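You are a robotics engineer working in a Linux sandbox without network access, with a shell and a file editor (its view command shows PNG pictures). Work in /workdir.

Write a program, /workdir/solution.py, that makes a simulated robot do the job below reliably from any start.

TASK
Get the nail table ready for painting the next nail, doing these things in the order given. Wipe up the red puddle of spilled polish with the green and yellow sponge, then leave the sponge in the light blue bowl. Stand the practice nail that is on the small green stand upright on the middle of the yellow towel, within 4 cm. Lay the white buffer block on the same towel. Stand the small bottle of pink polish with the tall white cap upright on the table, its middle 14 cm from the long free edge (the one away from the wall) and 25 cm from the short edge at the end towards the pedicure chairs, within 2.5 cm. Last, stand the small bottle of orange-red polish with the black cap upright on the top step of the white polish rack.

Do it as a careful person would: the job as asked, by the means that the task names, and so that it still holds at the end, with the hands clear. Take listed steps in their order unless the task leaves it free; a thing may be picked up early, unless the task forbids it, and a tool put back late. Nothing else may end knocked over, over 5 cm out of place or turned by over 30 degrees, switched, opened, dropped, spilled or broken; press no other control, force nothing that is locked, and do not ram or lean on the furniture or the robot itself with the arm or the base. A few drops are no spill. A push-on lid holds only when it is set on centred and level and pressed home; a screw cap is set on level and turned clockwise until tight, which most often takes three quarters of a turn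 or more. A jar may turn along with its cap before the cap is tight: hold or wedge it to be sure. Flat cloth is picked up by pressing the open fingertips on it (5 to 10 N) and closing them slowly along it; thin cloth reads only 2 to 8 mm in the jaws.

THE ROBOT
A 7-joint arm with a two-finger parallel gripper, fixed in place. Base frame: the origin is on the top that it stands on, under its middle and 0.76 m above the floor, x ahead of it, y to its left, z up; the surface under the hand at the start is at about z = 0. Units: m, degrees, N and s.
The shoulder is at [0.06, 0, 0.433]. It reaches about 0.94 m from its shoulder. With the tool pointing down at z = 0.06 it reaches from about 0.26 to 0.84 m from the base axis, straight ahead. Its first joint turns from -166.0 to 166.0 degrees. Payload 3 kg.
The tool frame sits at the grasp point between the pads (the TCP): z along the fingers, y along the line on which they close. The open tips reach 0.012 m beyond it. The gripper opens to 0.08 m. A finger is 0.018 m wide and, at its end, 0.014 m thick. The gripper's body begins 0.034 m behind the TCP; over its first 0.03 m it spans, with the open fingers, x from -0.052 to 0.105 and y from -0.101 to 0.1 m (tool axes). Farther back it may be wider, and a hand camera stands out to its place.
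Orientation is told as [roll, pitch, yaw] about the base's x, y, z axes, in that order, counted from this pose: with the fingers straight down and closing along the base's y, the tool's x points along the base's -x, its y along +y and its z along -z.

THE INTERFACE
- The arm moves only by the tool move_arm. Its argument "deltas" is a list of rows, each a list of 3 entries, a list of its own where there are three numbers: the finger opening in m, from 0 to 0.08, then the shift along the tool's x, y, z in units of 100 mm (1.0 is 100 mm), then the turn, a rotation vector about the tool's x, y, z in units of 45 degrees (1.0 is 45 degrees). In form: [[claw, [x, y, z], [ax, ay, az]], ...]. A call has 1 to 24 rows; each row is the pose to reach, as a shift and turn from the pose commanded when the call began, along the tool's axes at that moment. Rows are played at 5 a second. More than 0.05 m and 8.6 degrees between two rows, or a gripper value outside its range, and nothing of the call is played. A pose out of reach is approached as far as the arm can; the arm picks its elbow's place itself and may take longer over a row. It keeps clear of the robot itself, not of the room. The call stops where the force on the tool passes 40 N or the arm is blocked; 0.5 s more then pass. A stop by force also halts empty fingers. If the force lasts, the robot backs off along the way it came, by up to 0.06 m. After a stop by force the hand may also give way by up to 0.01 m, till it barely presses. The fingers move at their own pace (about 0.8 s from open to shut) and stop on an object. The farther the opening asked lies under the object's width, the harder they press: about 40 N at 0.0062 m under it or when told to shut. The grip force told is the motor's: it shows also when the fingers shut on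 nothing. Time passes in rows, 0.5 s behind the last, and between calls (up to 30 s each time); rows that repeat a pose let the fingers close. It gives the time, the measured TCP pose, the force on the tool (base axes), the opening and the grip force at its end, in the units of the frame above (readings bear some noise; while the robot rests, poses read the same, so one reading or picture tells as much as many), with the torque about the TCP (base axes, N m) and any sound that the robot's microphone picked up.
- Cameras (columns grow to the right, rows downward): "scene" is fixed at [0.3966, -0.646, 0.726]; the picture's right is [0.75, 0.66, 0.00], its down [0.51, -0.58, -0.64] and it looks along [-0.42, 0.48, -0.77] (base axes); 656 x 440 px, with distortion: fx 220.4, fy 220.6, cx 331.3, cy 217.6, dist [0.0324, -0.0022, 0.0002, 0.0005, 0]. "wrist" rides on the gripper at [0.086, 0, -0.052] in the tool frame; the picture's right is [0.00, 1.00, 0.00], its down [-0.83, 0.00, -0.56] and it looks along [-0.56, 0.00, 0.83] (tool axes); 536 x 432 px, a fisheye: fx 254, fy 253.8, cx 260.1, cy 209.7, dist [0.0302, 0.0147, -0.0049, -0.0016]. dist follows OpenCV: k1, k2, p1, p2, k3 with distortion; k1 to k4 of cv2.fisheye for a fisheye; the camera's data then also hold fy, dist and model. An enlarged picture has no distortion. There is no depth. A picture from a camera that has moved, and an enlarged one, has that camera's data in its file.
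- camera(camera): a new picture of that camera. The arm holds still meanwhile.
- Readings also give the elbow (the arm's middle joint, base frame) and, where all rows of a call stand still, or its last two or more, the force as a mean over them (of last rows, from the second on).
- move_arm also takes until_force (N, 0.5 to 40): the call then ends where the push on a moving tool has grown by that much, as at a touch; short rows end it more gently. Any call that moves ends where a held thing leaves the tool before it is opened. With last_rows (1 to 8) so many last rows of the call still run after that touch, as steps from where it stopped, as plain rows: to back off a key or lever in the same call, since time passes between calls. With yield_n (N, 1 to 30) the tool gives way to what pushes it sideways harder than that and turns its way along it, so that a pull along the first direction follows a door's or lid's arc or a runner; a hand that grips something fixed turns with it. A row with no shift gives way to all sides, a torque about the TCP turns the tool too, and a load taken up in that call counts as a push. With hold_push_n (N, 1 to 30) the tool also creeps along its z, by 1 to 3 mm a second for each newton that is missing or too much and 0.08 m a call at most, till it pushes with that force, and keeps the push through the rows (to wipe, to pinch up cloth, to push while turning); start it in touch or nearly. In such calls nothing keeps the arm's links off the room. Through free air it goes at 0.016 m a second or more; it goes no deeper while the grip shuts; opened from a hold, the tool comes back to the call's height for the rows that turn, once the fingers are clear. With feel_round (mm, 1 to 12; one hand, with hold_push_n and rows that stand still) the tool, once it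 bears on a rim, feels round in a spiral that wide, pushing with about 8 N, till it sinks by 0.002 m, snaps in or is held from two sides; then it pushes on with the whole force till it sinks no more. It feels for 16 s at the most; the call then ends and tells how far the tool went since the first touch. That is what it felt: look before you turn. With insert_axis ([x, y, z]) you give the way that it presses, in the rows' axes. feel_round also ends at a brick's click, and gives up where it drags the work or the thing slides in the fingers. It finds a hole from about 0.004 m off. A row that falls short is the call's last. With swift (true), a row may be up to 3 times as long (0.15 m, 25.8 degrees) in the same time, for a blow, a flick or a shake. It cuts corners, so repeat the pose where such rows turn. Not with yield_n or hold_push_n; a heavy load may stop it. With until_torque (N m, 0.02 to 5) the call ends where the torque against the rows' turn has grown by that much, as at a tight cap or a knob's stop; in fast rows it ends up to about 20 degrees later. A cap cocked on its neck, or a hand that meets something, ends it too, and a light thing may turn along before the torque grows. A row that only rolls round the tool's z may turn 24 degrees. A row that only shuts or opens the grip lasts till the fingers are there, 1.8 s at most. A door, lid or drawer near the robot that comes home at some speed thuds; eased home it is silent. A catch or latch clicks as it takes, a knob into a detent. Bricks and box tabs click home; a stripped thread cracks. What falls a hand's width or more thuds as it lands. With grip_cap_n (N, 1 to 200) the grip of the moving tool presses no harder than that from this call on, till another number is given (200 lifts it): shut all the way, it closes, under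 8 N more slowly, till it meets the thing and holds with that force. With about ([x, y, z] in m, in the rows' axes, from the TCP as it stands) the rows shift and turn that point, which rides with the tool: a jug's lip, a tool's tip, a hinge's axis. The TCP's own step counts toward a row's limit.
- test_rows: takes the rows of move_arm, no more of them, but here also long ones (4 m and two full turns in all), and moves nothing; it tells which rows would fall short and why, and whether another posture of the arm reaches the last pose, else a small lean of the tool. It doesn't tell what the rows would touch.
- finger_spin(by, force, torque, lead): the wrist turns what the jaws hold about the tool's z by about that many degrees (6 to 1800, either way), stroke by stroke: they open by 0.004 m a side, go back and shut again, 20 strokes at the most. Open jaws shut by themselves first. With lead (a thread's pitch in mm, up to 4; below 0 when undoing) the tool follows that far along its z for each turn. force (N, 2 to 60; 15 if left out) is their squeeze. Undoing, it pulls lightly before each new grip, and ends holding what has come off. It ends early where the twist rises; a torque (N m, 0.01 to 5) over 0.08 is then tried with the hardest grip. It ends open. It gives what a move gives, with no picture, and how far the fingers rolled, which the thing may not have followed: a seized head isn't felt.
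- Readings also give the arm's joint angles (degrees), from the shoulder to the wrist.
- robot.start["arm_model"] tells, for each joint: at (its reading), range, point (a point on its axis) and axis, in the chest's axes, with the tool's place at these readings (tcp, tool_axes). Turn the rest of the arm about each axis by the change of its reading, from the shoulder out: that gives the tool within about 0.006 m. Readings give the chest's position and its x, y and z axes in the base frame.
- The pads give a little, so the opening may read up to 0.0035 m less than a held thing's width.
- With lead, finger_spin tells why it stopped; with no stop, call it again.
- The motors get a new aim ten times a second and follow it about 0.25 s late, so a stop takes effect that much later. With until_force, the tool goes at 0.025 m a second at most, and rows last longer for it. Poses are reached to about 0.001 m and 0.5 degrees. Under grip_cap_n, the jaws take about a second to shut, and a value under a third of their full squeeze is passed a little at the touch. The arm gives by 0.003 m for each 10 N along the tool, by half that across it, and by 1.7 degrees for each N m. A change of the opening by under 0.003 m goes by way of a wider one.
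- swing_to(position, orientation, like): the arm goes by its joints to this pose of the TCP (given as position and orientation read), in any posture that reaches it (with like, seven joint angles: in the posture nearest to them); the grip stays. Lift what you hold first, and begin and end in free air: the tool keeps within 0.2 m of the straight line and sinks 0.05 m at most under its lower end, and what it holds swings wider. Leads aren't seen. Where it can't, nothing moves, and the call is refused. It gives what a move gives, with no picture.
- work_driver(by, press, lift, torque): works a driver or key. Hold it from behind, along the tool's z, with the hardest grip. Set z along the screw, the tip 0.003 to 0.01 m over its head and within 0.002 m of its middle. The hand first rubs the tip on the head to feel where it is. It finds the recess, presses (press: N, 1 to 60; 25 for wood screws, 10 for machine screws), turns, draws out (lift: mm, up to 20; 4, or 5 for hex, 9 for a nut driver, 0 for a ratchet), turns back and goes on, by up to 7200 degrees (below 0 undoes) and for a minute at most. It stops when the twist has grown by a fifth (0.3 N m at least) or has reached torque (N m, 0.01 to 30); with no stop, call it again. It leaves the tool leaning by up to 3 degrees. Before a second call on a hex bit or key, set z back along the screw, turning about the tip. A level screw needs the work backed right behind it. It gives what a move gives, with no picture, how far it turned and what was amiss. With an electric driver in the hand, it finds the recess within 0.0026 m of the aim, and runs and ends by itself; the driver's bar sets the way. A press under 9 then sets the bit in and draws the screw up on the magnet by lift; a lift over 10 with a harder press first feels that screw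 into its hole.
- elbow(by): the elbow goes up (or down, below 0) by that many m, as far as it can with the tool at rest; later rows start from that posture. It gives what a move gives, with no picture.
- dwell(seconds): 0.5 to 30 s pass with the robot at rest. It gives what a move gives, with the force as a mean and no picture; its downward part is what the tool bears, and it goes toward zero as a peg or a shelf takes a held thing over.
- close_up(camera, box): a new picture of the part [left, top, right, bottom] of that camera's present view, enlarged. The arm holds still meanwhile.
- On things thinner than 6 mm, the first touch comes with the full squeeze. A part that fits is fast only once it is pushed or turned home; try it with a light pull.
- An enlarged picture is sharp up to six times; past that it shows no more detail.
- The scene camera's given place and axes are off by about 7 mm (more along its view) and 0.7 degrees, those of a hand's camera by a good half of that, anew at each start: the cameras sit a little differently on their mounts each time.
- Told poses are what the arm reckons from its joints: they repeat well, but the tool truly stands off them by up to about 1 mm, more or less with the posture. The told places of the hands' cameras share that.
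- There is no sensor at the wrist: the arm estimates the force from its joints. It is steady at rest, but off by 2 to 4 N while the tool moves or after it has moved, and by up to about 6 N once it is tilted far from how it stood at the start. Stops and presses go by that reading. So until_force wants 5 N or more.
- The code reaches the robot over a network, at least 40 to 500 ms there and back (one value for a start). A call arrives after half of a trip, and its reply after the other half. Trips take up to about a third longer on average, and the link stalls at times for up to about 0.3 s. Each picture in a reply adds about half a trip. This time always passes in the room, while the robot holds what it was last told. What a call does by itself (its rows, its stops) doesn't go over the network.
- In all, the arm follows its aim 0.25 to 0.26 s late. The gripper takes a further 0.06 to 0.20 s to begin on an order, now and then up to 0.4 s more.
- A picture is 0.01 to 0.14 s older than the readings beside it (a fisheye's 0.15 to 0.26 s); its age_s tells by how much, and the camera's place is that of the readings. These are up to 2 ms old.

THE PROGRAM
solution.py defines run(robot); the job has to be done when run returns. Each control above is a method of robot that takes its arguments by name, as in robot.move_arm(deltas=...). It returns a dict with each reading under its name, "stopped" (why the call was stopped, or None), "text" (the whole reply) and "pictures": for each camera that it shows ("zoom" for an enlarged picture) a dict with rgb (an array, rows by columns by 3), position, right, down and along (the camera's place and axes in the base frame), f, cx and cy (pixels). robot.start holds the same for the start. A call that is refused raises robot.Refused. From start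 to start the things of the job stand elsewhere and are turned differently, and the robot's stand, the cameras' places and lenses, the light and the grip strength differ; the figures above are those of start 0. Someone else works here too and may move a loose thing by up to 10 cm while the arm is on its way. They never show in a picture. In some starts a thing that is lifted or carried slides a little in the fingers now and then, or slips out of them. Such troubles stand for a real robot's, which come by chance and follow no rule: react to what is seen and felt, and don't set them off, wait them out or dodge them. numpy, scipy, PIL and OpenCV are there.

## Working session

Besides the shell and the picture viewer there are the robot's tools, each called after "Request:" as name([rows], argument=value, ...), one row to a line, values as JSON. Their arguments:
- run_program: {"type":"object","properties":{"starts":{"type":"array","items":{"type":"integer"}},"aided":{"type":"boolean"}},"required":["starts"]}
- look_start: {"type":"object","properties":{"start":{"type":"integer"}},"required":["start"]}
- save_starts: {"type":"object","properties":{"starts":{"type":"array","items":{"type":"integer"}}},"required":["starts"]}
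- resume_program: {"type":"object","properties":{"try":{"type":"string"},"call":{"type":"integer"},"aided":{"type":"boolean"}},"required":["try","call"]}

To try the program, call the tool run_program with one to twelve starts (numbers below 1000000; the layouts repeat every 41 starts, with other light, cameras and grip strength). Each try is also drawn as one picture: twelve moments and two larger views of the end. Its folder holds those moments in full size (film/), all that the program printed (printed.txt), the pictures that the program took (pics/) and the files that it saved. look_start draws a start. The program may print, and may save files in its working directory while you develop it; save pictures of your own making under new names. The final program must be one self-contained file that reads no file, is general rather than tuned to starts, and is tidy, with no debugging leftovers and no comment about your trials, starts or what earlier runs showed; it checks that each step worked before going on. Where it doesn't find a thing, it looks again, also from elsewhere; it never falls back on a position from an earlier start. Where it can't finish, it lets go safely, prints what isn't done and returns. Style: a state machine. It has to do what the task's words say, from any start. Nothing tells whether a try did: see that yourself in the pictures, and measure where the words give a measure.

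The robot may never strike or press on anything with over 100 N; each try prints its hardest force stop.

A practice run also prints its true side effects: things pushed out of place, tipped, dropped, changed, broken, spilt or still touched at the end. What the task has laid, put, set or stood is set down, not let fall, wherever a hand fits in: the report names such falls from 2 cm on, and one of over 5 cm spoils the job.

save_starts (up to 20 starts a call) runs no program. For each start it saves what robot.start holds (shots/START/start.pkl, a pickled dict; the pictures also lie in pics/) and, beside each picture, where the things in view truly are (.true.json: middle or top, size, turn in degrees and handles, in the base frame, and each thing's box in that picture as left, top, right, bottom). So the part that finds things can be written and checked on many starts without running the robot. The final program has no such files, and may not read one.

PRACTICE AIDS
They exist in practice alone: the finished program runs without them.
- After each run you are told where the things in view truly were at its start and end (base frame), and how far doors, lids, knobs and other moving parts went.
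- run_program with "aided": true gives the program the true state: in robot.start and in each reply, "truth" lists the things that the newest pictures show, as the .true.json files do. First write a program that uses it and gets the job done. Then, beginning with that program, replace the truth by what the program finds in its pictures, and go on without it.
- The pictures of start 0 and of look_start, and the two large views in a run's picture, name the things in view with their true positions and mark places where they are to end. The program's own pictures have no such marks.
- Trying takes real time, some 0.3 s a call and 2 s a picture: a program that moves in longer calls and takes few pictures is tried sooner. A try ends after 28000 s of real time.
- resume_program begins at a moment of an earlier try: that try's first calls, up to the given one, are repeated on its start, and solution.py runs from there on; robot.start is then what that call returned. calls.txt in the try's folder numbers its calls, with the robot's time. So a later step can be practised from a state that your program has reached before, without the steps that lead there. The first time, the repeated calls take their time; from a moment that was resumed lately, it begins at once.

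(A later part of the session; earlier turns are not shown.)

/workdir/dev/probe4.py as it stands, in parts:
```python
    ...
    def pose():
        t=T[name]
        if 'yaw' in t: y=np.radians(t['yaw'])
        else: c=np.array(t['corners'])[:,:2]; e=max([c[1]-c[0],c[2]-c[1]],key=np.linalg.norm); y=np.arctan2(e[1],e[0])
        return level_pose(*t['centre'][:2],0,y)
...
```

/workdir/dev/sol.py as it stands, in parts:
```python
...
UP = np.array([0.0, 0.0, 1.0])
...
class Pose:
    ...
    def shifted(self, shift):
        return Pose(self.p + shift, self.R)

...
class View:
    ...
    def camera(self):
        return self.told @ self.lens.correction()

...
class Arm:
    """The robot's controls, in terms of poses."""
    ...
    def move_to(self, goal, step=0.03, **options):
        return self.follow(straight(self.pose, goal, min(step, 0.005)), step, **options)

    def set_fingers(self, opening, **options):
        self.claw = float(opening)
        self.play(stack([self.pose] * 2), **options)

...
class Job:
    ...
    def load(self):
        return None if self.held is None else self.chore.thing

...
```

```bash
cd /workdir && cat > dev/t31.py <<'EOF'
import pickle, sys, numpy as np, cv2
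f=open(sys.argv[1]+'/rec.pkl','rb'); recs=[]
while True:
    try: recs.append(pickle.load(f))
    except EOFError: break
ims=[]
for n in map(int, sys.argv[2:]):
    name,kw,d=recs[n]
    print(n,name,list(d.get('pictures',{})), d.get('finger_gap'), d.get('gripper_force'), d.get('wrist_torque'))
    print('   ', d.get('text','')[-400:].replace('\n',' | '))
    for t in d.get('truth',[]):
        if 'pink' in t['name']: print('   ',t)
    if 'wrist' in d.get('pictures',{}): ims.append(d['pictures']['wrist']['rgb'][...,::-1])
while len(ims)%3: ims.append(ims[0]*0)
cv2.imwrite('dev/m.png', np.vstack([np.hstack(ims[i:i+3]) for i in range(0,len(ims),3)]))
EOF
python dev/t31.py runs/029_start217 102 107 108 109 110 112 | cut -c1-600
```

```text
102 move_arm [] 0.0209 18.5 [0.22, 0.18, 0.26]
    1, -0.1, -144.7] | ft_force: [0.1, -0.5, 2.3] | mean force: [-0.05, -0.45, 2.32] | wrist_torque: [0.22, 0.18, 0.26] | finger_gap: 0.0209 | gripper_force: 18.5 | joint angles: [84.8, 33.2, 0.3, 149.2, 4.1, -2.3, -134.3] | elbow: [0.082, 0.241, 0.6521] | joints allow a turn about the tool's z of: [310.0, -130.0] | chest position: [0.0003, -0.0001, 0.433] | chest axes: [[1.0, 0.0, 0.0], [0.0, 1.0, 0.0], [0.0, 0.0, 1.0]]
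    {'name': 'pink polish', 'centre': [0.098, 0.393, 0.025], 'size': [0.034, 0.034, 0.049], 'yaw': -89.0, 'tilt': 1, 'foot_top_z': [0.0, 0.05]}
    {'name': 'pink polish brush cap', 'centre': [0.098, 0.393, 0.043], 'size': [0.022, 0.022, 0.068], 'yaw': -89.0, 'tilt': 1, 'foot_top_z': [0.009, 0.077]}
107 move_arm [] 0.0209 18.9 [0.12, -0.1, 0.1]
    nt angles: [91.8, 59.5, 1.6, 83.5, -1.8, 37.0, -125.9] | elbow: [0.0482, 0.3139, 0.5223] | joints allow a turn about the tool's z of: [270.0, -100.0] | chest position: [0.0003, -0.0001, 0.433] | chest axes: [[1.0, 0.0, 0.0], [0.0, 1.0, 0.0], [0.0, 0.0, 1.0]] | stopped in row 13: the force on the tool changed by as much as was asked; the commanded pose now lies on the row's line, as far along as the tool got
    {'name': 'pink polish', 'centre': [0.019, 0.697, 0.025], 'size': [0.034, 0.034, 0.049], 'yaw': -85.0, 'tilt': 1, 'foot_top_z': [0.0, 0.05]}
    {'name': 'pink polish brush cap', 'centre': [0.019, 0.697, 0.043], 'size': [0.022, 0.022, 0.068], 'yaw': -85.0, 'tilt': 1, 'foot_top_z': [0.009, 0.077]}
108 move_arm [] 0.0369 0.1 [0.14, -0.08, 0.11]
     -0.2, -140.0] | ft_force: [-0.7, -1.0, 1.8] | mean force: [-0.9, -0.83, 1.93] | wrist_torque: [0.14, -0.08, 0.11] | finger_gap: 0.0369 | gripper_force: 0.1 | joint angles: [91.8, 59.5, 1.6, 83.5, -1.8, 37.0, -125.9] | elbow: [0.0482, 0.3139, 0.5223] | joints allow a turn about the tool's z of: [270.0, -100.0] | chest position: [0.0003, -0.0001, 0.433] | chest axes: [[1.0, 0.0, 0.0], [0.0, 1.0, 0.0], [0.0, 0.0, 1.0]]
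    {'name': 'pink polish', 'centre': [0.023, 0.692, 0.025], 'size': [0.034, 0.034, 0.049], 'yaw': -84.0, 'tilt': 3, 'foot_top_z': [-0.001, 0.051]}
    {'name': 'pink polish brush cap', 'centre': [0.024, 0.691, 0.043], 'size': [0.022, 0.022, 0.068], 'yaw': -84.0, 'tilt': 3, 'foot_top_z': [0.009, 0.078]}
109 move_arm [] 0.0369 0.1 [0.08, 0.02, 0.23]
    0.6971, 0.138] | orientation: [-0.2, -0.2, -140.0] | ft_force: [-1.0, -1.5, 0.1] | wrist_torque: [0.08, 0.02, 0.23] | finger_gap: 0.0369 | gripper_force: 0.1 | joint angles: [90.7, 49.3, 2.9, 89.0, -2.9, 41.7, -125.3] | elbow: [0.0522, 0.293, 0.5769] | joints allow a turn about the tool's z of: [270.0, -100.0] | chest position: [0.0003, -0.0001, 0.433] | chest axes: [[1.0, 0.0, 0.0], [0.0, 1.0, 0.0], [0.0, 0.0, 1.0]]
    {'name': 'pink polish', 'centre': [0.024, 0.69, 0.104], 'size': [0.034, 0.034, 0.049], 'yaw': -85.0, 'tilt': 0, 'foot_top_z': [0.08, 0.129]}
    {'name': 'pink polish brush cap', 'centre': [0.024, 0.69, 0.122], 'size': [0.022, 0.022, 0.068], 'yaw': -85.0, 'tilt': 0, 'foot_top_z': [0.089, 0.156]}
110 camera ['wrist'] None None None
    taken
    {'name': 'pink polish', 'centre': [0.024, 0.69, 0.104], 'size': [0.034, 0.034, 0.049], 'yaw': -85.0, 'tilt': 0, 'foot_top_z': [0.08, 0.129]}
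    {'name': 'pink polish brush cap', 'centre': [0.024, 0.69, 0.122], 'size': [0.022, 0.022, 0.068], 'yaw': -85.0, 'tilt': 0, 'foot_top_z': [0.088, 0.156]}
112 camera ['wrist'] None None None
    taken
    {'name': 'pink polish', 'centre': [0.079, 0.652, 0.016], 'size': [0.034, 0.034, 0.049], 'yaw': -129.0, 'tilt': 93, 'foot_top_z': [-0.008, 0.04]}
    {'name': 'pink polish brush cap', 'centre': [0.093, 0.641, 0.015], 'size': [0.022, 0.022, 0.068], 'yaw': -129.0, 'tilt': 93, 'foot_top_z': [-0.001, 0.031]}
```

View /workdir/dev/m.png

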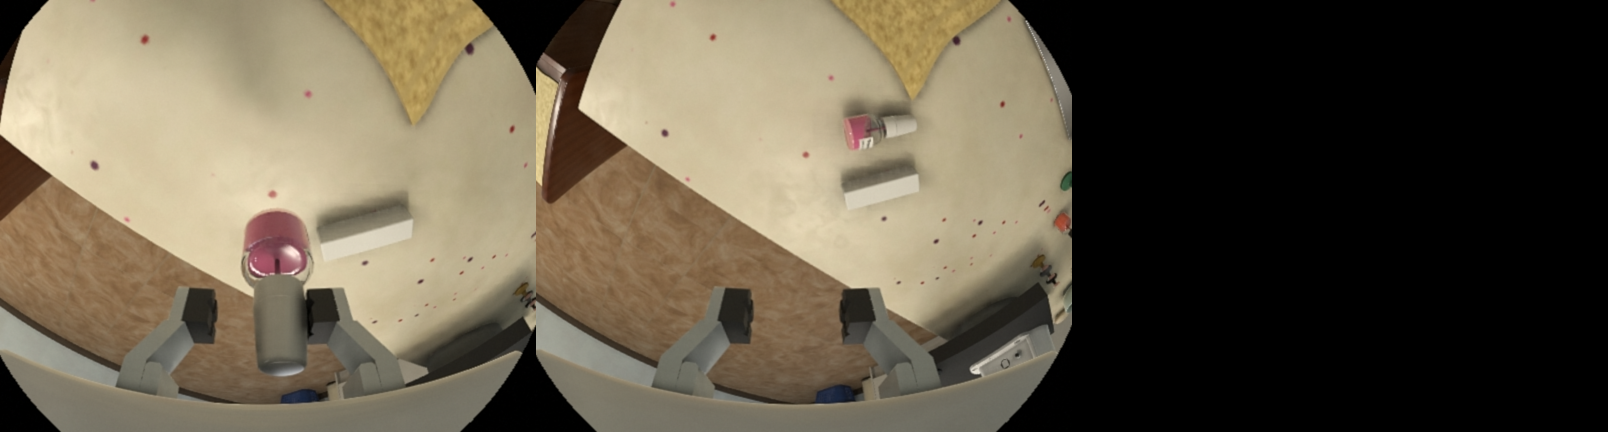

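```bash
cd /workdir && cat > dev/t32.py <<'EOF'
import pickle, sys, glob, numpy as np
N={'sponge':0,'practice nail on the green stand':0,'white buffer block':0,'pink polish':0,'coral polish':0}
rel=0
for folder in sorted(glob.glob('runs/02[2-9]*')):
    try: f=open(folder+'/rec.pkl','rb')
    except FileNotFoundError: continue
    recs=[]
    while True:
        try:
            n,kw,d=pickle.load(f)
        except Exception: break
        if isinstance(d,dict): d.pop('pictures',None)
        recs.append((n,kw,d))
    for i in range(1,len(recs)-2):
        n,kw,d=recs[i]; pd=recs[i-1][2]
        if 'deltas' in kw and kw['deltas'][-1][0]>0 and isinstance(pd,dict) and (pd.get('gripper_force') or 0)>5 and len(kw['deltas'])==2 and 'truth' in d:
            g=lambda d:{t['name']:(np.array(t.get('centre') or t.get('top')),t.get('tilt')) for t in d.get('truth',[])}
            a,b,c=g(pd),g(d),g(recs[i+1][2])
            for k in N:
                if k in a and k in b and k in c and np.linalg.norm(a[k][0]-d['position'])<0.06:
                    N[k]+=1
                    m1=np.linalg.norm(b[k][0]-a[k][0]); m2=np.linalg.norm(c[k][0]-b[k][0])
                    if (m1>0.0035 and k!='sponge') or m2>0.003: print(folder,i,k,'open',(1000*(b[k][0]-a[k][0])).round(),'back',(1000*(c[k][0]-b[k][0])).round(),a[k][1],b[k][1],c[k][1], d['finger_gap'])
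print(N)
EOF
python dev/t32.py
```

```text
runs/022_start55 97 white buffer block open [ 3. -3.  1.] back [0. 0. 0.] 0 0 0 0.0407
runs/024_start43 74 practice nail on the green stand open [2. 4. 1.] back [0. 0. 0.] 1 0 0 0.0423
runs/024_start52 112 pink polish open [-3.  5.  0.] back [ 0. -1.  0.] 0 4 0 0.037
runs/024_start53 117 pink polish open [-3.  4.  0.] back [0. 0. 0.] 0 0 0 0.0371
runs/026_start148 103 white buffer block open [-3.  0.  2.] back [0. 0. 0.] 1 0 0 0.0409
runs/026_start71 73 practice nail on the green stand open [ 5. -2.  1.] back [0. 0. 0.] 0 0 0 0.0422
runs/027_start159 109 pink polish open [6. 2. 0.] back [0. 0. 0.] 2 0 0 0.0368
runs/027_start196 74 practice nail on the green stand open [-2.  3.  0.] back [0. 0. 0.] 5 0 0 0.0417
runs/027_start198 54 sponge open [-2.  3. -5.] back [-11.   8.   4.] None None None 0.0722
runs/028_start200 68 practice nail on the green stand open [-5.  1.  1.] back [0. 0. 0.] 1 0 0 0.0422
runs/028_start203 129 pink polish open [2. 5. 0.] back [1. 0. 0.] 2 0 0 0.037
runs/029_start217 108 pink polish open [ 4. -5.  0.] back [ 1. -2. 79.] 1 3 0 0.0369
{'sponge': 51, 'practice nail on the green stand': 52, 'white buffer block': 52, 'pink polish': 53, 'coral polish': 58}
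```

```bash
cd /workdir && sed -n 100,114p runs/029_start217/calls.txt | cut -c1-160; cat dev/build.sh; cp dev/sol.py solution.py; cat >> solution.py <<'EOF'


def run(robot):
    arm = Arm(robot); arm.claw = 0.0
    def show(what):
        d = robot.camera(camera='wrist')
        print(what, arm.pose.p.round(4), [(t['centre'], t['tilt']) for t in d.get('truth', []) if t['name'] == 'pink polish'])
    down = arm.pose
    arm.set_fingers(0.0369)
    arm.move_to(down.shifted(0.015 * UP), 0.02); show('up')
    arm.move_to(down.shifted(-0.003 * UP), 0.005); show('down')
    arm.move_to(down.shifted(0.015 * UP), 0.02); show('up')
    arm.move_to(down.shifted(-0.003 * UP), 0.005); show('down')
    arm.move_to(down.shifted(0.015 * UP), 0.02); show('up')
EOF
```

```text
100 190.6 s camera
101 193.3 s move_arm
102 195.4 s move_arm
103 197.1 s move_arm
104 199.2 s swing_to
105 201.1 s swing_to
106 202.4 s move_arm
107 205.7 s move_arm
108 207.1 s move_arm
109 208.8 s move_arm
110 209.3 s camera
111 211.0 s swing_to
112 211.4 s camera
113 214.1 s swing_to
114 216.6 s swing_to
#!/bin/bash
# usage: build.sh [dbg]
cd /workdir; cat src/*.py > dev/sol.py
if [ "$1" = dbg ]; then cat dev/sol.py dev/rec.py > solution.py; elif [ "$1" = final ]; then cp dev/sol.py solution.py; fi
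if [ "$1" = sab ]; then cat dev/sol.py dev/rec.py dev/sab.py | sed "s/SABLIST/[$2]/" > solution.py; fi
```

Request:
resume_program(try="029_start217", call=107, aided=true)

```text
start 217: the program ran to its end; ended at 215 s after 11 calls; force stops 0; side effects: none; picture: runs/030_start217/film.png
truly, at the start (base frame, m): sponge middle [0.376, 0.018, 0.016]; soak bowl middle [0.287, -0.21, 0.028], turned 10.0 degrees; practice nail on the green stand middle [0.297, 0.313, 0.013], turned -74.0 degrees; yellow hand towel middle [0.287, 0.782, 0.003], its own corners [[0.133, 0.632, 0.003], [0.415, 0.627, 0.003], [0.431, 0.914, 0.003], [0.148, 0.92, 0.003]], 100% lying open; white buffer block middle [0.039, 0.584, 0.013], turned 148.0 degrees; pink polish middle [0.2, 0.3, 0.025], turned -90.0 degrees; nail table top [0.255, 0.225, 0.0], turned 0.0 degrees; coral polish middle [0.26, 0.23, 0.025], turned -70.0 degrees; top step of the polish rack top [0.585, 0.113, 0.061], turned -1.0 degrees; nail lamp key middle [0.36, 0.5, 0.099], slid to -0.0 (shut 0.0, open 0.002); pink polish brush cap middle [0.2, 0.3, 0.042], turned -90.0 degrees; nail lamp middle [0.4, 0.5, 0.049], turned 0.0 degrees; coral polish brush cap middle [0.26, 0.23, 0.042], turned -70.0 degrees
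truly, at the end (base frame, m): sponge middle [0.288, -0.21, 0.036]; soak bowl middle [0.287, -0.21, 0.028], turned 10.0 degrees; practice nail on the green stand middle [0.297, 0.313, 0.013], turned -74.0 degrees; yellow hand towel middle [0.287, 0.782, 0.003], its own corners [[0.133, 0.632, 0.003], [0.415, 0.627, 0.003], [0.431, 0.914, 0.003], [0.148, 0.92, 0.003]], 100% lying open; white buffer block middle [0.039, 0.584, 0.013], turned 148.0 degrees; pink polish middle [0.023, 0.691, 0.025], turned -85.0 degrees; nail table top [0.255, 0.225, 0.0], turned 0.0 degrees; coral polish middle [0.26, 0.23, 0.025], turned -70.0 degrees; top step of the polish rack top [0.585, 0.113, 0.061], turned -1.0 degrees; pink polish brush cap middle [0.023, 0.691, 0.042], turned -85.0 degrees; nail lamp key middle [0.36, 0.5, 0.099], slid to -0.0 (shut 0.0, open 0.002); nail lamp middle [0.4, 0.5, 0.049], turned 0.0 degrees
truly, parts that move: nail lamp key slides from 0 (shut) to 2 (open) mm: -0 at the start, -0 to -0 on the way, -0 at the end; sanitiser spray trigger turns from 0 (shut) to 20 (open) degrees: -0 at the start, -0 to -0 on the way, -0 at the end
up [0.0217 0.6979 0.0724] [([0.025, 0.691, 0.039], 0)]
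down [0.0205 0.6981 0.0561] [([0.023, 0.691, 0.025], 0)]
up [0.0203 0.6979 0.0728] [([0.023, 0.691, 0.025], 0)]
down [0.0212 0.698  0.0553] [([0.023, 0.691, 0.025], 0)]
up [0.0201 0.6976 0.0727] [([0.023, 0.691, 0.025], 0)]
```

```bash
cd /workdir && cp dev/sol.py solution.py; cat >> solution.py <<'EOF'


def run(robot):
    arm = Arm(robot); arm.claw = 0.0
    def show(what):
        d = robot.camera(camera='wrist')
        print(what, arm.pose.p.round(4), [(t['centre'], t['tilt']) for t in d.get('truth', []) if t['name'] == 'pink polish'])
    down = arm.pose
    arm.set_fingers(0.0369)
    arm.move_to(down.shifted(0.015 * UP), 0.02); show('up')
    for k in range(5):
        robot.dwell(seconds=3); show('dwell')
    arm.move_to(down.shifted(-0.000 * UP), 0.005); show('down')
    arm.move_to(down.shifted(0.015 * UP), 0.02); show('up')
    arm.move_to(down.shifted(-0.003 * UP), 0.005); show('down')
    arm.move_to(down.shifted(0.015 * UP), 0.02); show('up')
EOF
```

```text
(no output)
```

Request:
resume_program(try="029_start217", call=107, aided=true)

```text
start 217: the program ran to its end; ended at 234 s after 21 calls; force stops 0; side effects: polish pink cap is still touched; picture: runs/031_start217/film.png
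truly, at the start (base frame, m): sponge middle [0.376, 0.018, 0.016]; soak bowl middle [0.287, -0.21, 0.028], turned 10.0 degrees; practice nail on the green stand middle [0.297, 0.313, 0.013], turned -74.0 degrees; yellow hand towel middle [0.287, 0.782, 0.003], its own corners [[0.133, 0.632, 0.003], [0.415, 0.627, 0.003], [0.431, 0.914, 0.003], [0.148, 0.92, 0.003]], 100% lying open; white buffer block middle [0.039, 0.584, 0.013], turned 148.0 degrees; pink polish middle [0.2, 0.3, 0.025], turned -90.0 degrees; nail table top [0.255, 0.225, 0.0], turned 0.0 degrees; coral polish middle [0.26, 0.23, 0.025], turned -70.0 degrees; top step of the polish rack top [0.585, 0.113, 0.061], turned -1.0 degrees; nail lamp key middle [0.36, 0.5, 0.099], slid to -0.0 (shut 0.0, open 0.002); pink polish brush cap middle [0.2, 0.3, 0.042], turned -90.0 degrees; nail lamp middle [0.4, 0.5, 0.049], turned 0.0 degrees; coral polish brush cap middle [0.26, 0.23, 0.042], turned -70.0 degrees
truly, at the end (base frame, m): sponge middle [0.288, -0.21, 0.036]; soak bowl middle [0.287, -0.21, 0.028], turned 10.0 degrees; practice nail on the green stand middle [0.297, 0.313, 0.013], turned -74.0 degrees; yellow hand towel middle [0.287, 0.782, 0.003], its own corners [[0.133, 0.632, 0.003], [0.415, 0.627, 0.003], [0.431, 0.914, 0.003], [0.148, 0.92, 0.003]], 100% lying open; white buffer block middle [0.039, 0.584, 0.013], turned 148.0 degrees; pink polish middle [0.025, 0.69, 0.025], turned -85.0 degrees; nail table top [0.255, 0.225, 0.0], turned 0.0 degrees; coral polish middle [0.26, 0.23, 0.025], turned -70.0 degrees; top step of the polish rack top [0.585, 0.113, 0.061], turned -1.0 degrees; pink polish brush cap middle [0.025, 0.69, 0.043], turned -85.0 degrees; nail lamp key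 middle [0.36, 0.5, 0.099], slid to -0.0 (shut 0.0, open 0.002); nail lamp middle [0.4, 0.5, 0.049], turned 0.0 degrees
truly, parts that move: nail lamp key slides from 0 (shut) to 2 (open) mm: -0 at the start, -0 to -0 on the way, -0 at the end
up [0.0217 0.6979 0.0724] [([0.025, 0.691, 0.039], 0)]
dwell [0.0217 0.6979 0.0724] [([0.025, 0.691, 0.039], 0)]
dwell [0.0217 0.6979 0.0724] [([0.025, 0.689, 0.025], 2)]
dwell [0.0217 0.6979 0.0724] [([0.025, 0.689, 0.025], 2)]
dwell [0.0217 0.6979 0.0724] [([0.025, 0.689, 0.025], 2)]
dwell [0.0217 0.6979 0.0724] [([0.025, 0.689, 0.025], 2)]
down [0.0204 0.6974 0.0585] [([0.025, 0.69, 0.025], 3)]
up [0.0203 0.6984 0.0731] [([0.025, 0.69, 0.025], 3)]
down [0.0209 0.6982 0.0556] [([0.025, 0.69, 0.025], 3)]
up [0.0203 0.6973 0.0722] [([0.025, 0.69, 0.025], 2)]
```

```bash
cd /workdir && cat src/b_view.py src/f_scene.py
```

```text
# ---------------------------------------------------------------------------------------------------- pictures

def within(value, low, high):
    return (value > low) & (value < high)


# Colour classes by redness a, yellowness b and brightness v: logarithms, counted from the bare table top.
COLOURS = {
    'table': lambda a, b, v: within(a, -0.035, 0.045) & within(b, -0.045, 0.075) & (v > -1.0),
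    'white': lambda a, b, v: within(a, -0.068, 0.02) & within(b, -0.165, -0.058) & (v > -0.85),
    'wall': lambda a, b, v: within(a, -0.135, -0.072) & within(b, -0.25, -0.14) & (v > -0.9),
    'floor': lambda a, b, v: within(a, 0.11, 0.25) & within(b, 0.1, 0.32) & (v > -1.0),
    'yellow': lambda a, b, v: within(a, -0.02, 0.2) & (b > 0.17) & (b > 2 * a) & (v > -1.2),
    'green': lambda a, b, v: (a < -0.2) & within(b, -0.17, 0.25) & (v < -0.25),
    'blue': lambda a, b, v: within(a, -0.3, -0.115) & within(b, -0.32, -0.12) & (v > -0.8),
    'pink': lambda a, b, v: (a > 0.24) & within(b, -0.2, 0.03),
    'orange': lambda a, b, v: within(a, 0.28, 0.8) & (b > 0.38 * a) & (v > -1.3),
    'red': lambda a, b, v: (a > 0.5) & within(b, 0.1 * a, 0.55 * a),
    'reddish': lambda a, b, v: a > 0.14,
    'black': lambda a, b, v: (abs(a) < 0.2) & (v < -0.85),
}


def log_colours(rgb):
    r, g, b = np.log(cv2.GaussianBlur(rgb.astype(np.float32), (0, 0), 0.8) + 4).transpose(2, 0, 1)
    return r - g, (r + g) / 2 - b, (r + g + b) / 3


class Lens:
    """The hand camera: its fisheye, how it sits off its told place, and the table's tint as it shows it."""
    RIM = 1.08

    def __init__(self, picture):
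        self.f = np.array([picture['f'], picture.get('fy', picture['f'])])
        self.centre = np.array([picture['cx'], picture['cy']])
        self.dist = np.r_[picture['dist'][::-1], 1.0]
        self.shape = picture['rgb'].shape[:2]
        self.rays = self.to_rays(np.dstack(np.meshgrid(np.arange(self.shape[1]), np.arange(self.shape[0]))))
        self.error = np.zeros(6)
        self.tint = None

    def to_rays(self, pixels):
        flat = (pixels - self.centre) / self.f
        radius = np.linalg.norm(flat, axis=-1, keepdims=True) + 1e-9
        angle = radius
        for _ in range(6):
            angle = radius / np.polyval(self.dist, angle ** 2)
        return np.concatenate([flat / radius * np.sin(angle), np.cos(angle)], -1)

    def to_pixels(self, points):
        radius = np.hypot(points[..., 0], points[..., 1]) + 1e-9
        angle = np.minimum(np.arctan2(radius, points[..., 2]), 1.4)
        return points[..., :2] * (angle * np.polyval(self.dist, angle ** 2) / radius)[..., None] * self.f + self.centre

    def correction(self, error=None):
        error = self.error if error is None else error
        return Pose(error[:3], Rotation.from_rotvec(error[3:]).as_matrix())

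    def calibrate(self, views):
        """Finds the mounting error that makes the views agree on where the table's paint spots are."""
        spots = [view.spot_rays() for view in views]
        owner = np.repeat(np.arange(len(views)), [len(rays) for rays in spots])
        stiffness = np.repeat([0.004, 0.007], 3) ** -2.0

        def on_table(error):
            cameras = [view.told @ self.correction(error) for view in views]
            return np.vstack([meet_level(c.p, rays @ c.R.T, 0.0)[:, :2] for c, rays in zip(cameras, spots)])

        for spread in np.geomspace(0.012, 0.0015, 30):
            places = on_table(self.error)
            slopes = np.dstack([(on_table(self.error + step) - places) / 1e-4 for step in 1e-4 * np.eye(6)])
            pairs = cKDTree(places).query_pairs(3 * spread, output_type='ndarray')
            i, j = pairs[owner[pairs[:, 0]] != owner[pairs[:, 1]]].T
            gaps, slopes = places[i] - places[j], slopes[i] - slopes[j]
            weights = np.exp(-0.5 * (gaps ** 2).sum(1) / spread ** 2) / spread ** 2 / len(views)
            self.error = self.error - np.linalg.solve(
                np.einsum('n,nai,naj->ij', weights, slopes, slopes) + np.diag(stiffness),
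                np.einsum('n,nai,na->i', weights, slopes, gaps) + stiffness * self.error)

    def find_tint(self, views):
        """The table's tint is the commonest one among the bright things seen ahead of the robot."""
        tints = []
        for view in views:
            ground = view.ground()
            near = view.valid & (np.hypot(ground[..., 0], ground[..., 1]) < 0.55) & (ground[..., 0] > 0)
            near &= view.v > np.median(view.v[near]) - 0.3
            tints.append(np.c_[view.a[near], view.b[near]])
        tints = np.vstack(tints)
        counts, a, b = np.histogram2d(*tints.T, np.arange(-0.5, 0.7, 0.01))
        i, j = np.unravel_index(ndimage.gaussian_filter(counts, 1.5).argmax(), counts.shape)
        self.tint = np.median(tints[(abs(tints - [a[i], b[j]]) < 0.04).all(1)], axis=0)


def meet_level(origin, rays, height):
    """Where rays meet a level plane; those that don't point down end far away."""
    return origin + rays * ((height - origin[2]) / np.minimum(rays[..., 2:], -0.02))


class View:
    """One picture of the hand camera. Screens are the (frame, box) pairs that stand in the way, like the hand."""

    def __init__(self, picture, lens, screens):
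        self.lens = lens
        axes = np.array([picture['right'], picture['down'], picture['along']]).T
        self.told = Pose(np.array(picture['position'], float), Rotation.from_matrix(axes).as_matrix())
        self.green = np.ascontiguousarray(picture['rgb'][..., 1])
        self.a, self.b, self.v = log_colours(picture['rgb'])
        self.valid = (lens.rays[..., 2] > np.cos(Lens.RIM)) & ~self.hidden_by(screens)
        self.exposure = None
        self.masks = {}

    @property
    def camera(self):
        return self.told @ self.lens.correction()

    def hidden_by(self, screens):
        hidden = np.zeros(self.lens.rays[::2, ::2].shape[:2], bool)
        for frame, (low, high) in screens:
            camera = frame.inverse() @ self.camera
            rays = self.lens.rays[::2, ::2] @ camera.R.T + 1e-9
            near, far = (np.subtract(low, 0.003) - camera.p) / rays, (np.add(high, 0.003) - camera.p) / rays
            hidden |= np.minimum(near, far).max(-1).clip(0) < np.maximum(near, far).min(-1)
        return cv2.resize(hidden.astype(np.uint8), self.lens.shape[::-1], interpolation=cv2.INTER_NEAREST) > 0

    def project(self, points):
        return self.lens.to_pixels(self.camera.local(points))

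    def ground(self, height=0.0):
        """For each pixel, where it meets the level plane at this height."""
        camera = self.camera
        return meet_level(camera.p, self.lens.rays @ camera.R.T, height)

    def sample(self, image, points):
        """The image's values where these points show; zero outside the picture."""
        pixels = np.rint(self.project(points)).astype(np.int32) + 1
        padded = np.pad(image, 1)
        return padded[pixels[..., 1].clip(0, padded.shape[0] - 1), pixels[..., 0].clip(0, padded.shape[1] - 1)]

    def mask(self, colour):
        if colour not in self.masks:
            a, b = self.a - self.lens.tint[0], self.b - self.lens.tint[1]
            if self.exposure is None:
                plain = self.valid & (abs(a - 0.03) < 0.08) & within(b, -0.14, 0.4)
                self.exposure = np.percentile(self.v[plain if plain.any() else self.valid], 60)
            self.masks[colour] = COLOURS[colour](a, b, self.v - self.exposure) & self.valid
        return self.masks[colour]

    def blobs(self, colour, least=12):
        """The connected patches of a colour, each as its pixels' rows and columns."""
        mask = cv2.morphologyEx(self.mask(colour).astype(np.uint8), cv2.MORPH_OPEN, np.ones((2, 2), np.uint8))
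        labels, _ = ndimage.label(mask)
        return [patch for patch in ndimage.value_indices(labels, ignore_value=0).values() if len(patch[0]) >= least]

    def spot_rays(self):
        """Rays, in the camera's axes, to small dark spots on a plain ground."""
        sharp = cv2.GaussianBlur(self.green.astype(np.float32), (0, 0), 0.8)
        depth = np.log(cv2.medianBlur(self.green, 13) + 5.0) - np.log(sharp + 5)
        _, _, stats, _ = cv2.connectedComponentsWithStats((depth > 0.09).astype(np.uint8))
        valid, spots = np.pad(self.valid, 4), []
        for x, y, width, height, area in stats[1:]:
            if area < 3 or max(width, height) > 14 or not valid[y:y + height + 8, x:x + width + 8].all():
                continue
            patch = depth[y - 4:y + height + 4, x - 4:x + width + 4]
            if abs(np.r_[patch[0], patch[-1], patch[:, 0], patch[:, -1]]).max() < 0.07:
                row, column = ndimage.center_of_mass(np.maximum(patch - 0.3 * patch.max(), 0))
                spots.append((x - 4 + column, y - 4 + row))
        return self.lens.to_rays(np.reshape(spots, (-1, 2)))


# ---------------------------------------------------------------------------------------------- finding things

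class Outline:
    """Compares a thing's drawn parts with the colours of one view, in a window round a first guess."""

    def __init__(self, view, thing, guess, slack=0.02):
        self.thing = thing if guess.is_upright else thing.fallen
        self.lens, self.camera = view.lens, view.camera
        points = guess.apply(thing.points)
        pixels = view.project(points)
        margin = 4 + slack * self.lens.f[0] / np.linalg.norm(points.mean(0) - self.camera.p)
        size = np.array(self.lens.shape[::-1])
        self.origin = (pixels.min(0) - margin).clip(0, size - 2).astype(int)
        end = (pixels.max(0) + margin).clip(self.origin + 2, size).astype(int)
        window = np.s_[self.origin[1]:end[1], self.origin[0]:end[0]]
        self.in_sight = view.sample(view.valid, points).mean()
        self.valid = view.valid[window]
        self.seen = {colour: view.mask(colour)[window] for colour, _ in self.thing.parts if colour}
        self.bare = (view.mask('table') | view.mask('wall'))[window]
        self.loss = 0.4 * self.valid + 0.6 * self.bare
        self.gain = {colour: cv2.GaussianBlur(np.where(seen, 1, -self.loss).astype(np.float32), (0, 0), 1.0)
                     for colour, seen in self.seen.items()}
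        self.gain[None] = 0.5 * self.gain[thing.main_colour].clip(0)
        self.area = sum(cover.sum() for cover in self.draw(guess).values()) + 1.0

    def draw(self, pose):
        """How much of each pixel each colour covers; later parts hide earlier ones."""
        in_camera = self.camera.inverse() @ pose
        covers = {colour: np.zeros(self.valid.shape, np.uint8) for colour, _ in self.thing.parts}
        for colour, points in self.thing.parts:
            pixels = self.lens.to_pixels(in_camera.apply(points)) - self.origin
            hull = cv2.convexHull(np.rint(pixels * 16).astype(np.int32))
            for other, cover in covers.items():
                cv2.fillConvexPoly(cover, hull, 255 * (other == colour), cv2.LINE_AA, 4)
        return {colour: cover / np.float32(255) for colour, cover in covers.items()}

    def fitness(self, pose):
        return sum(np.vdot(cover, self.gain[colour]) for colour, cover in self.draw(pose).items()) / self.area

    def likeness(self, pose):
        """The overlap, from 0 to 1, of the drawn parts with their colours, marked down for colour round them."""
        covers, hits, misses = self.draw(pose), 0, 0
        outside = sum(covers.values()) < 0.5
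        for colour, seen in self.seen.items():
            drawn = covers[colour] > 0.5
            reach = 3 + 2 * int(0.25 * np.sqrt(drawn.sum()))
            near = cv2.dilate(drawn.astype(np.uint8), np.ones((reach, reach), np.uint8)) > 0
            hits += (drawn & seen).sum()
            misses += self.loss[drawn & ~seen].sum() + (near & seen & outside).sum()
        return hits / (hits + misses + 1)

    def see_through(self, pose):
        """The share of the coloured parts through which bare table or wall shows."""
        drawn = sum(cover for colour, cover in self.draw(pose).items() if colour) > 0.9
        return (drawn & self.bare).sum() / (drawn.sum() + 1)


def best_pose(outlines, pose_of, steps):
    """The pose, of those that pose_of makes from some numbers near zero, that fits the outlines best."""
    def misfit(x):
        pose = pose_of(x * steps)
        return -sum(outline.fitness(pose) for outline in outlines)

    x = np.zeros(len(steps))
    for size in (1.0, 0.4):
        simplex = x + size * np.vstack([np.zeros(len(steps)), np.eye(len(steps))])
        x = minimize(misfit, x, method='Nelder-Mead',
                     options={'initial_simplex': simplex, 'xatol': 0.04, 'fatol': 1.0, 'maxfev': 40 * len(steps)}).x
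    return pose_of(x * steps)


def outlines_of(thing, pose, views, slack):
    outlines = [Outline(view, thing, pose, slack) for view in views]
    least = max([0.1] + [outline.in_sight / 2 for outline in outlines])
    return [outline for outline in outlines if outline.in_sight > least]


def nail_yaw(foot, views, otherwise):
    """The way that the red nail points on its round stand."""
    spread = np.zeros((2, 2))
    for view in views:
        ground = (view.ground(foot[2] + NAIL.size[2]) - foot)[..., :2]
        for points in (ground[patch] for patch in view.blobs('reddish', 20)):
            if np.linalg.norm(points.mean(0)) < 0.008 and np.linalg.norm(points, axis=1).max() < 0.024:
                spread += len(points) * np.cov(points.T)
    return np.arctan2(2 * spread[0, 1], spread[0, 0] - spread[1, 1]) / 2 if spread.any() else otherwise


def refine(thing, guess, views):
    """Slides and turns a guess on its level till it fits the views."""
    step = max(0.004, 0.04 * thing.size.max())
    outlines = sorted(outlines_of(thing, guess, views, 5 * step), key=lambda o: -o.in_sight * o.likeness(guess))[:3]
    if guess.is_upright and (thing.is_round or thing is NAIL):
        pose = best_pose(outlines, lambda x: guess.shifted(np.r_[x, 0]), np.array([step, step]))
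        return level_pose(*pose.p, nail_yaw(pose.p, views, guess.yaw)) if thing is NAIL else pose
    return best_pose(outlines, lambda x: Pose(guess.p + np.r_[x[:2], 0], turn('z', x[2]) @ guess.R),
                     np.array([step, step, 0.12]))


def agreement(thing, pose, views):
    """The likeness in the better half of the views that have the pose in sight, less what shows through."""
    outlines = outlines_of(thing, pose, views, 0.01)
    if not outlines:
        return 0.0
    scores = sorted((outline.likeness(pose) for outline in outlines), reverse=True)
    return np.mean(scores[:len(scores) // 2 + 1]) - np.mean([outline.see_through(pose) for outline in outlines])


def guesses(thing, view):
    """First guesses at a standing thing's pose, from the patches of its main colour that are about its size."""
    points = np.vstack([points for colour, points in thing.parts if colour == thing.main_colour])
    middle, size = (points.min(0) + points.max(0)) / 2, np.ptp(points, axis=0)
    length, width = max(size[:2]), min(size[:2])
    ground = view.ground(middle[2])[..., :2]
    for patch in view.blobs(thing.main_colour):
        (x, y), sides, angle = cv2.minAreaRect(ground[patch].astype(np.float32))
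        if 0.6 * length < max(sides) < 1.3 * length + 1.5 * size[2] and min(sides) > 0.35 * width:
            yaw = np.radians(angle + 90 * ((sides[1] > sides[0]) != (size[1] > size[0])))
            for half in (0, np.pi) if abs(middle[0]) > 0.01 else (0,):
                yield level_pose(x, y, 0.0, yaw + half) @ level_pose(-middle[0], -middle[1])


def find(thing, views, candidates, doubt, may_have_fallen):
    """The pose near one of the candidates that fits the views best, less the doubt about it, and its agreement."""
    def merit(pose):
        return agreement(thing, pose, views) - doubt(pose)

    leaders = []
    for guess in sorted(candidates, key=merit, reverse=True):
        if len(leaders) < 4 and all(guess.distance_to(other) > 0.02 for other in leaders):
            leaders.append(refine(thing, guess, views))
    if may_have_fallen and thing.fallen:
        on_side = level_pose(0, 0, BOTTLE_RADIUS, YAWS[::2]) @ Pose(np.array([-0.015, 0, 0]), turn('y', np.pi / 2))
        leaders += [refine(thing, max(on_side.shifted(pose.p), key=merit), views) for pose in leaders]
    best = max(leaders, key=merit, default=None)
    return best, 0.0 if best is None else agreement(thing, best, views)


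# ------------------------------------------------------------------------------------------------ what is known

THINGS = (TOWEL, RACK, BOWL, SPONGE, NAIL, BUFFER, PINK, CORAL)
FOUND = 0.55            # the least agreement of the views for a thing to count as found
SURE = 0.7              # the same where something else was mapped
TRIMS = (0.0, 0.012, 0.024, 0.036)      # taken off the clutter, one after the other, where the hand finds no room


class Scene:
    """What is known of the table and of the things on it."""

    def __init__(self, table):
        self.table = table
        self.chart = Chart(table)
        self.room = Room(self.chart)
        self.clutter = self.chart.on_table * np.float32(Chart.TALLEST)
        self.litter = None              # the chart's cells on which something lies, however flat
        self.is_mapped = False
        self.poses = {}
        self.puddle = None
        self.slot = None

    def is_in(self, thing, point):
        """Whether a point lies over or under one of the known things."""
        if thing not in self.poses:
            return False
        place, corners = self.poses[thing].local(point)[:2], thing.points[:, :2]
        return np.hypot(*place) < 0.05 if thing is BOWL else box_distance(place, corners.min(0), corners.max(0)) < 0

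    def at_rest(self, pose):
        """The upright pose on whatever lies under this one."""
        if self.is_in(RACK, pose.p) and self.poses[RACK].local(pose.p)[0] > -0.03:
            height = TOP_STEP
        else:
            height = BOWL_SEAT if self.is_in(BOWL, pose.p) else TOWEL_TOP if self.is_in(TOWEL, pose.p) else 0.0
        return level_pose(*pose.p[:2], height, pose.yaw)

    def locate(self, thing, views, near=None, radius=0.14, may_have_fallen=False):
        """Looks for a thing, all over the table or round a pose, and keeps its pose. Tells whether it is found."""
        def is_possible(pose):
            if not is_on_table(self.table, pose.p) or near is not None and pose.distance_to(near) > radius:
                return False
            return pose.R[:, 0] @ self.table.R[:, 0] > 0 if thing is RACK else not self.is_in(RACK, pose.p)

        def is_taken(pose):
            return self.is_mapped and self.clutter[self.chart.cells(pose.p)] > 0

        def doubt(pose):
            return 0.2 * is_taken(pose) + 0.1 * (near is not None and pose.distance_to(near) > 0.02)

        candidates = [] if near is None else [near]
        if near is None or near.is_upright:
            seen = [guess for view in views for guess in guesses(thing, view) if is_possible(guess)]
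            candidates += seen if thing in (TOWEL, RACK, BOWL) else map(self.at_rest, seen)
        pose, score = find(thing, views, candidates, doubt, may_have_fallen)
        if score < FOUND or is_taken(pose) and (score < SURE or len(views) == 1):
            return False
        if near is not None and near.is_upright and pose.is_upright and thing is not RACK:
            keeps_yaw = thing.is_round or thing is NAIL and len(views) == 1 and pose.distance_to(near) < 0.005
            symmetry = 360 if keeps_yaw else 4 if thing is TOWEL else 2
            pose = level_pose(*pose.p, near.yaw + wrap(symmetry * (pose.yaw - near.yaw)) / symmetry)
        self.poses[thing] = pose
        if self.is_mapped and thing is not TOWEL:
            self.clutter[self.chart.footprint(pose.apply(thing.points))] = 0
        return True

    def notice_moves(self, view, but):
        """Looks again for the things at whose places this view shows bare table."""
        for thing, pose in list(self.poses.items()):
            if thing not in (but, TOWEL, RACK) and view.sample(view.valid, pose.apply(thing.points)).all():
                if Outline(view, thing, pose).see_through(pose) > 0.5:
                    self.locate(thing, [view], pose)

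    def map_clutter(self, views):
        """Maps what stands and lies on the table besides the known things."""
        chart = self.chart
        towel = chart.footprint(self.poses[TOWEL].apply(TOWEL.points), 0.024)
        self.clutter = chart.carve(views, towel | chart.grown(self.puddle, 0.012))
        known, fringe = np.zeros((2, *chart.shape), bool)
        for thing, pose in self.poses.items():
            points = pose.apply(thing.points)
            known |= chart.footprint(points, 0.024 if thing is TOWEL else 0.008)
            fringe |= chart.footprint(points, 0.06 if thing in (BOWL, RACK) else 0.028)
        self.clutter *= patches_touching((self.clutter > 0) & ~known, ~fringe)
        marks = chart.long_marks(views, [(pose, thing.box) for thing, pose in self.poses.items()])
        self.litter = patches_touching(marks & ~known & ~chart.grown(self.puddle, 0.012), ~fringe)
        self.is_mapped = True

    def solids(self, thing):
        """The convex bodies that a known thing takes up, as points in its own frame."""
        if thing is BOWL:
            rim = rings((0.062, 0.056), (0.072, 0.056)).reshape(2, -1, 3)
            return [rim[:, [index - 1, index]].reshape(-1, 3) for index in range(rim.shape[1])]
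        solids = [points for _, points in thing.parts]
        if thing is RACK:
            top = TOP_STEP + BOTTLE_HEIGHT
            solids.append(box_corners((-0.078, -0.15, 0.0), (-0.046, 0.15, 0.012 + BOTTLE_HEIGHT)))
            solids += [box_corners((-0.014, low, 0.0), (0.016, high, top))
                       for low, high in ((-0.16, self.slot[0] - 0.006), (self.slot[1] + 0.006, 0.16)) if high > low]
        return solids

    def furnish(self, without=None, trim=0.0):
        """Makes the room hold the known things, but for one, and the clutter, trimmed because its map errs large."""
        heights = np.maximum(self.clutter - np.float32(trim), self.clutter.clip(None, 0.03))
        heights[self.chart.grown(self.clutter > 0.2, TRIMS[-1] - trim)] = Chart.TALLEST     # a spray head juts out
        for thing, pose in self.poses.items():
            if thing not in (without, TOWEL):
                for points in map(pose.apply, self.solids(thing)):
                    np.maximum(heights, self.chart.footprint(points) * np.float32(points[:, 2].max()), out=heights)
        self.room.furnish(heights)
```

```bash
cd /workdir && cat src/a_head.py
```

```text
"""Gets the nail table ready for painting the next nail.

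The hand camera surveys the table, is calibrated on the paint spots of its top, and gives a height map of what
stands there. Things are found by fitting coloured models to the pictures. Grips, set-down poses and paths are
planned against the height map. A state machine (class Job) takes the steps in order and checks each of them.

Units are metres, newtons and radians unless a name or a comment says degrees.
"""
import itertools
import time
from dataclasses import dataclass
from enum import Enum, auto

import cv2
import numpy as np
from scipy import ndimage
from scipy.optimize import minimize
from scipy.spatial import cKDTree
from scipy.spatial.transform import Rotation

UP = np.array([0.0, 0.0, 1.0])
TOOL_DOWN = np.diag([-1.0, 1.0, -1.0])
OPEN = 0.08
YAWS = np.radians(np.arange(0, 360, 10))


class Trouble(Exception):
    """A step did not go as planned."""


# ---------------------------------------------------------------------------------------------------- geometry

def turn(axis, angle):
    """The rotation by an angle, or one for each of many angles, about 'x', 'y' or 'z'."""
    return Rotation.from_rotvec(np.multiply.outer(angle, np.eye(3)['xyz'.index(axis)])).as_matrix()


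def tool_axes(yaw, tilt):
    """The tool's axes, fingers down and closing level. A positive tilt raises the side with the camera."""
    return turn('z', yaw) @ turn('y', tilt) @ TOOL_DOWN


def unit(vector):
    return vector / np.linalg.norm(vector, axis=-1, keepdims=True)


def wrap(angle):
    return (angle + np.pi) % (2 * np.pi) - np.pi


@dataclass
class Pose:
    """A place and axes, or an array of them, in the base frame or in whatever frame they are relative to."""
    p: np.ndarray
    R: np.ndarray

    def __matmul__(self, other):
        return Pose(self.p + (self.R @ other.p[..., None])[..., 0], self.R @ other.R)

    def __getitem__(self, index):
        return Pose(self.p[index], self.R[index])

    def __len__(self):
        return len(self.p)

    def flat(self):
        return Pose(self.p.reshape(-1, 3), self.R.reshape(-1, 3, 3))

    def inverse(self):
        return Pose(-(self.p[..., None, :] @ self.R)[..., 0, :], self.R.swapaxes(-1, -2))

    def apply(self, points):
        return np.asarray(points) @ self.R.swapaxes(-1, -2) + (self.p if self.p.ndim == 1 else self.p[..., None, :])

    def local(self, points):
        return (np.asarray(points) - self.p) @ self.R

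    def shifted(self, shift):
        return Pose(self.p + shift, self.R)

    def distance_to(self, other):
        return np.linalg.norm(self.p - other.p, axis=-1)

    def angle_to(self, other):
        return np.arccos(np.clip(((self.R * other.R).sum((-1, -2)) - 1) / 2, -1, 1))

    @property
    def yaw(self):
        return np.arctan2(-self.R[..., 0, 1], self.R[..., 1, 1])

    @property
    def is_upright(self):
        return self.R[2, 2] > 0.9


def stack(poses):
    return Pose(np.vstack([pose.flat().p for pose in poses]), np.vstack([pose.flat().R for pose in poses]))


def level_pose(x, y, z=0.0, yaw=0.0):
    x, y, z, yaw = np.broadcast_arrays(x, y, z, yaw)
    return Pose(np.stack([x, y, z], -1).astype(float), turn('z', yaw))


def box_corners(low, high):
    return np.array(list(itertools.product(*zip(low, high))), float)


def box_surface(low, high, spacing):
    ticks = [np.linspace(a, b, int(np.ceil((b - a) / spacing)) + 1) for a, b in zip(low, high)]
    points = np.stack(np.meshgrid(*ticks), -1).reshape(-1, 3)
    return points[(np.isclose(points, low) | np.isclose(points, high)).any(1)]


def box_distance(points, low, high):
    beyond = np.maximum(np.subtract(low, points), np.subtract(points, high))
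    return np.linalg.norm(np.maximum(beyond, 0), axis=-1) + np.minimum(beyond.max(-1), 0)


def rings(*sections):
    """Points on a body of revolution with these (radius, height) sections."""
    angles = np.linspace(0, 2 * np.pi, 20, endpoint=False)
    return np.vstack([np.c_[r * np.cos(angles), r * np.sin(angles), np.full(20, z)] for r, z in sections])


def slab(length, width, bottom, top, corner=0.001):
    """Points on an upright box with rounded corners."""
    points = rings((corner, bottom), (corner, top))
    points[:, :2] += np.sign(points[:, :2] + 1e-9) * [length / 2 - corner, width / 2 - corner]
    return points


# ------------------------------------------------------------------------------------- shapes of robot and things

HAND_BOXES = (((-0.019, -0.101, -0.050), (0.019, 0.101, -0.034)),       # body, in the tool frame
              ((-0.026, -0.103, -0.080), (0.026, 0.103, -0.050)),
              ((-0.032, -0.103, -0.125), (0.032, 0.103, -0.080)),
              ((-0.053, -0.018, -0.085), (-0.026, 0.018, -0.046)),      # box on its back
              ((-0.036, -0.090, -0.155), (0.036, 0.0, -0.125)))         # handle on the wrist
CAMERA_BOXES = (((0.074, -0.015, -0.085), (0.108, 0.015, -0.046)),
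                ((0.030, -0.008, -0.095), (0.076, 0.008, -0.070)))
PLATE = ((-0.2, -0.125, 0.075), (0.14, 0.215, 0.1))                     # that the arm stands on, in the base frame
STAND_BOXES = (PLATE,
               ((-0.12, -0.088, 0.1), (0.115, 0.088, 0.43)),            # the arm's foot and the berth that it wants
               ((-0.12, -0.055, 0.1), (0.15, 0.055, 0.43)),
               ((-0.19, 0.125, 0.1), (-0.11, 0.205, 1.5)),              # the pole
               ((-0.1, -0.1, 0.0), (0.1, 0.1, 0.075)))                  # under the plate
BASE = Pose(np.zeros(3), np.eye(3))


def finger_boxes(gap):
    right = (((-0.009, gap / 2, -0.008), (0.009, gap / 2 + 0.014, 0.012)),
             ((-0.010, gap / 2 + 0.004, -0.018), (0.010, gap / 2 + 0.020, -0.008)),
             ((-0.011, gap / 2 + 0.004, -0.034), (0.011, gap / 2 + 0.027, -0.018)))
    return right + tuple(((a[0], -b[1], a[2]), (b[0], -a[1], b[2])) for a, b in right)


@dataclass(frozen=True, eq=False, repr=False)
class Thing:
    """A thing's shape in its own frame (z up from its foot): convex parts, each with its colour class or None."""
    name: str
    main_colour: str
    parts: tuple
    is_round: bool = False
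    fallen: 'Thing' = None              # how it looks on its side, if it can be stood up again

    @property
    def points(self):
        return np.vstack([points for _, points in self.parts])

    @property
    def box(self):
        return self.points.min(0), self.points.max(0)

    @property
    def size(self):
        return np.ptp(self.points, axis=0)

    @property
    def bulk(self):
        """Closely spaced points on its outside."""
        return self.points if self.is_round else box_surface(*self.box, 0.016)


def polish_bottle(name, polish, cap):
    """A white cap's side mirrors the table's tint as long as it stands."""
    def parts(cap_side):
        return ((None, rings((BOTTLE_RADIUS, 0.0), (BOTTLE_RADIUS, 0.034))),
                (polish, rings((0.0145, 0.003), (0.0145, 0.026))),
                (cap_side, rings((0.0105, 0.040), (0.0105, 0.050), (0.0085, BOTTLE_HEIGHT))),
                (cap, rings((0.0085, BOTTLE_HEIGHT))))

    return Thing(name, polish, parts(None if cap == 'white' else cap), True, Thing(name, polish, parts(cap), True))


TABLE_DEPTH, TABLE_LENGTH = 0.75, 1.45
BOTTLE_RADIUS, BOTTLE_HEIGHT = 0.016, 0.076
TOP_STEP, TOWEL_TOP, BOWL_SEAT = 0.061, 0.005, 0.021                    # heights at which things come to rest
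RACK_BOXES = (((-0.090, -0.16, 0.0), (0.036, 0.16, 0.011)),             # from under the middle of its top step
              ((-0.090, -0.16, 0.0), (-0.086, 0.16, 0.018)),
              ((-0.029, -0.16, 0.0), (0.032, 0.16, 0.063)),
              ((0.032, -0.16, 0.0), (0.036, 0.16, 0.088)))
RACK = Thing('polish rack', 'white', tuple(('white', box_surface(low, high, 0.065)) for low, high in RACK_BOXES))
TOWEL = Thing('towel', 'yellow', (('yellow', box_surface((-0.142, -0.142, 0.0), (0.142, 0.142, 0.004), 0.03)),))
SPONGE = Thing('sponge', 'green', (('yellow', slab(0.092, 0.063, 0.0, 0.024, 0.008)),
                                   ('green', slab(0.092, 0.063, 0.024, 0.031, 0.008))))
BOWL = Thing('bowl', 'blue', (('blue', rings((0.035, 0.0), (0.057, 0.022), (0.069, 0.056))),), True)
NAIL = Thing('practice nail', 'green', (('green', rings((0.019, 0.0), (0.019, 0.004), (0.006, 0.009))),
                                        ('green', rings((0.0045, 0.009), (0.0045, 0.022))),
                                        ('red', slab(0.023, 0.014, 0.022, 0.025, 0.005))))
BUFFER = Thing('buffer block', 'white', ((None, slab(0.09, 0.025, 0.0, 0.025)),
                                         ('white', slab(0.09, 0.025, 0.022, 0.025))))
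PINK = polish_bottle('pink polish', 'pink', 'white')
CORAL = polish_bottle('orange-red polish', 'orange', 'black')
```

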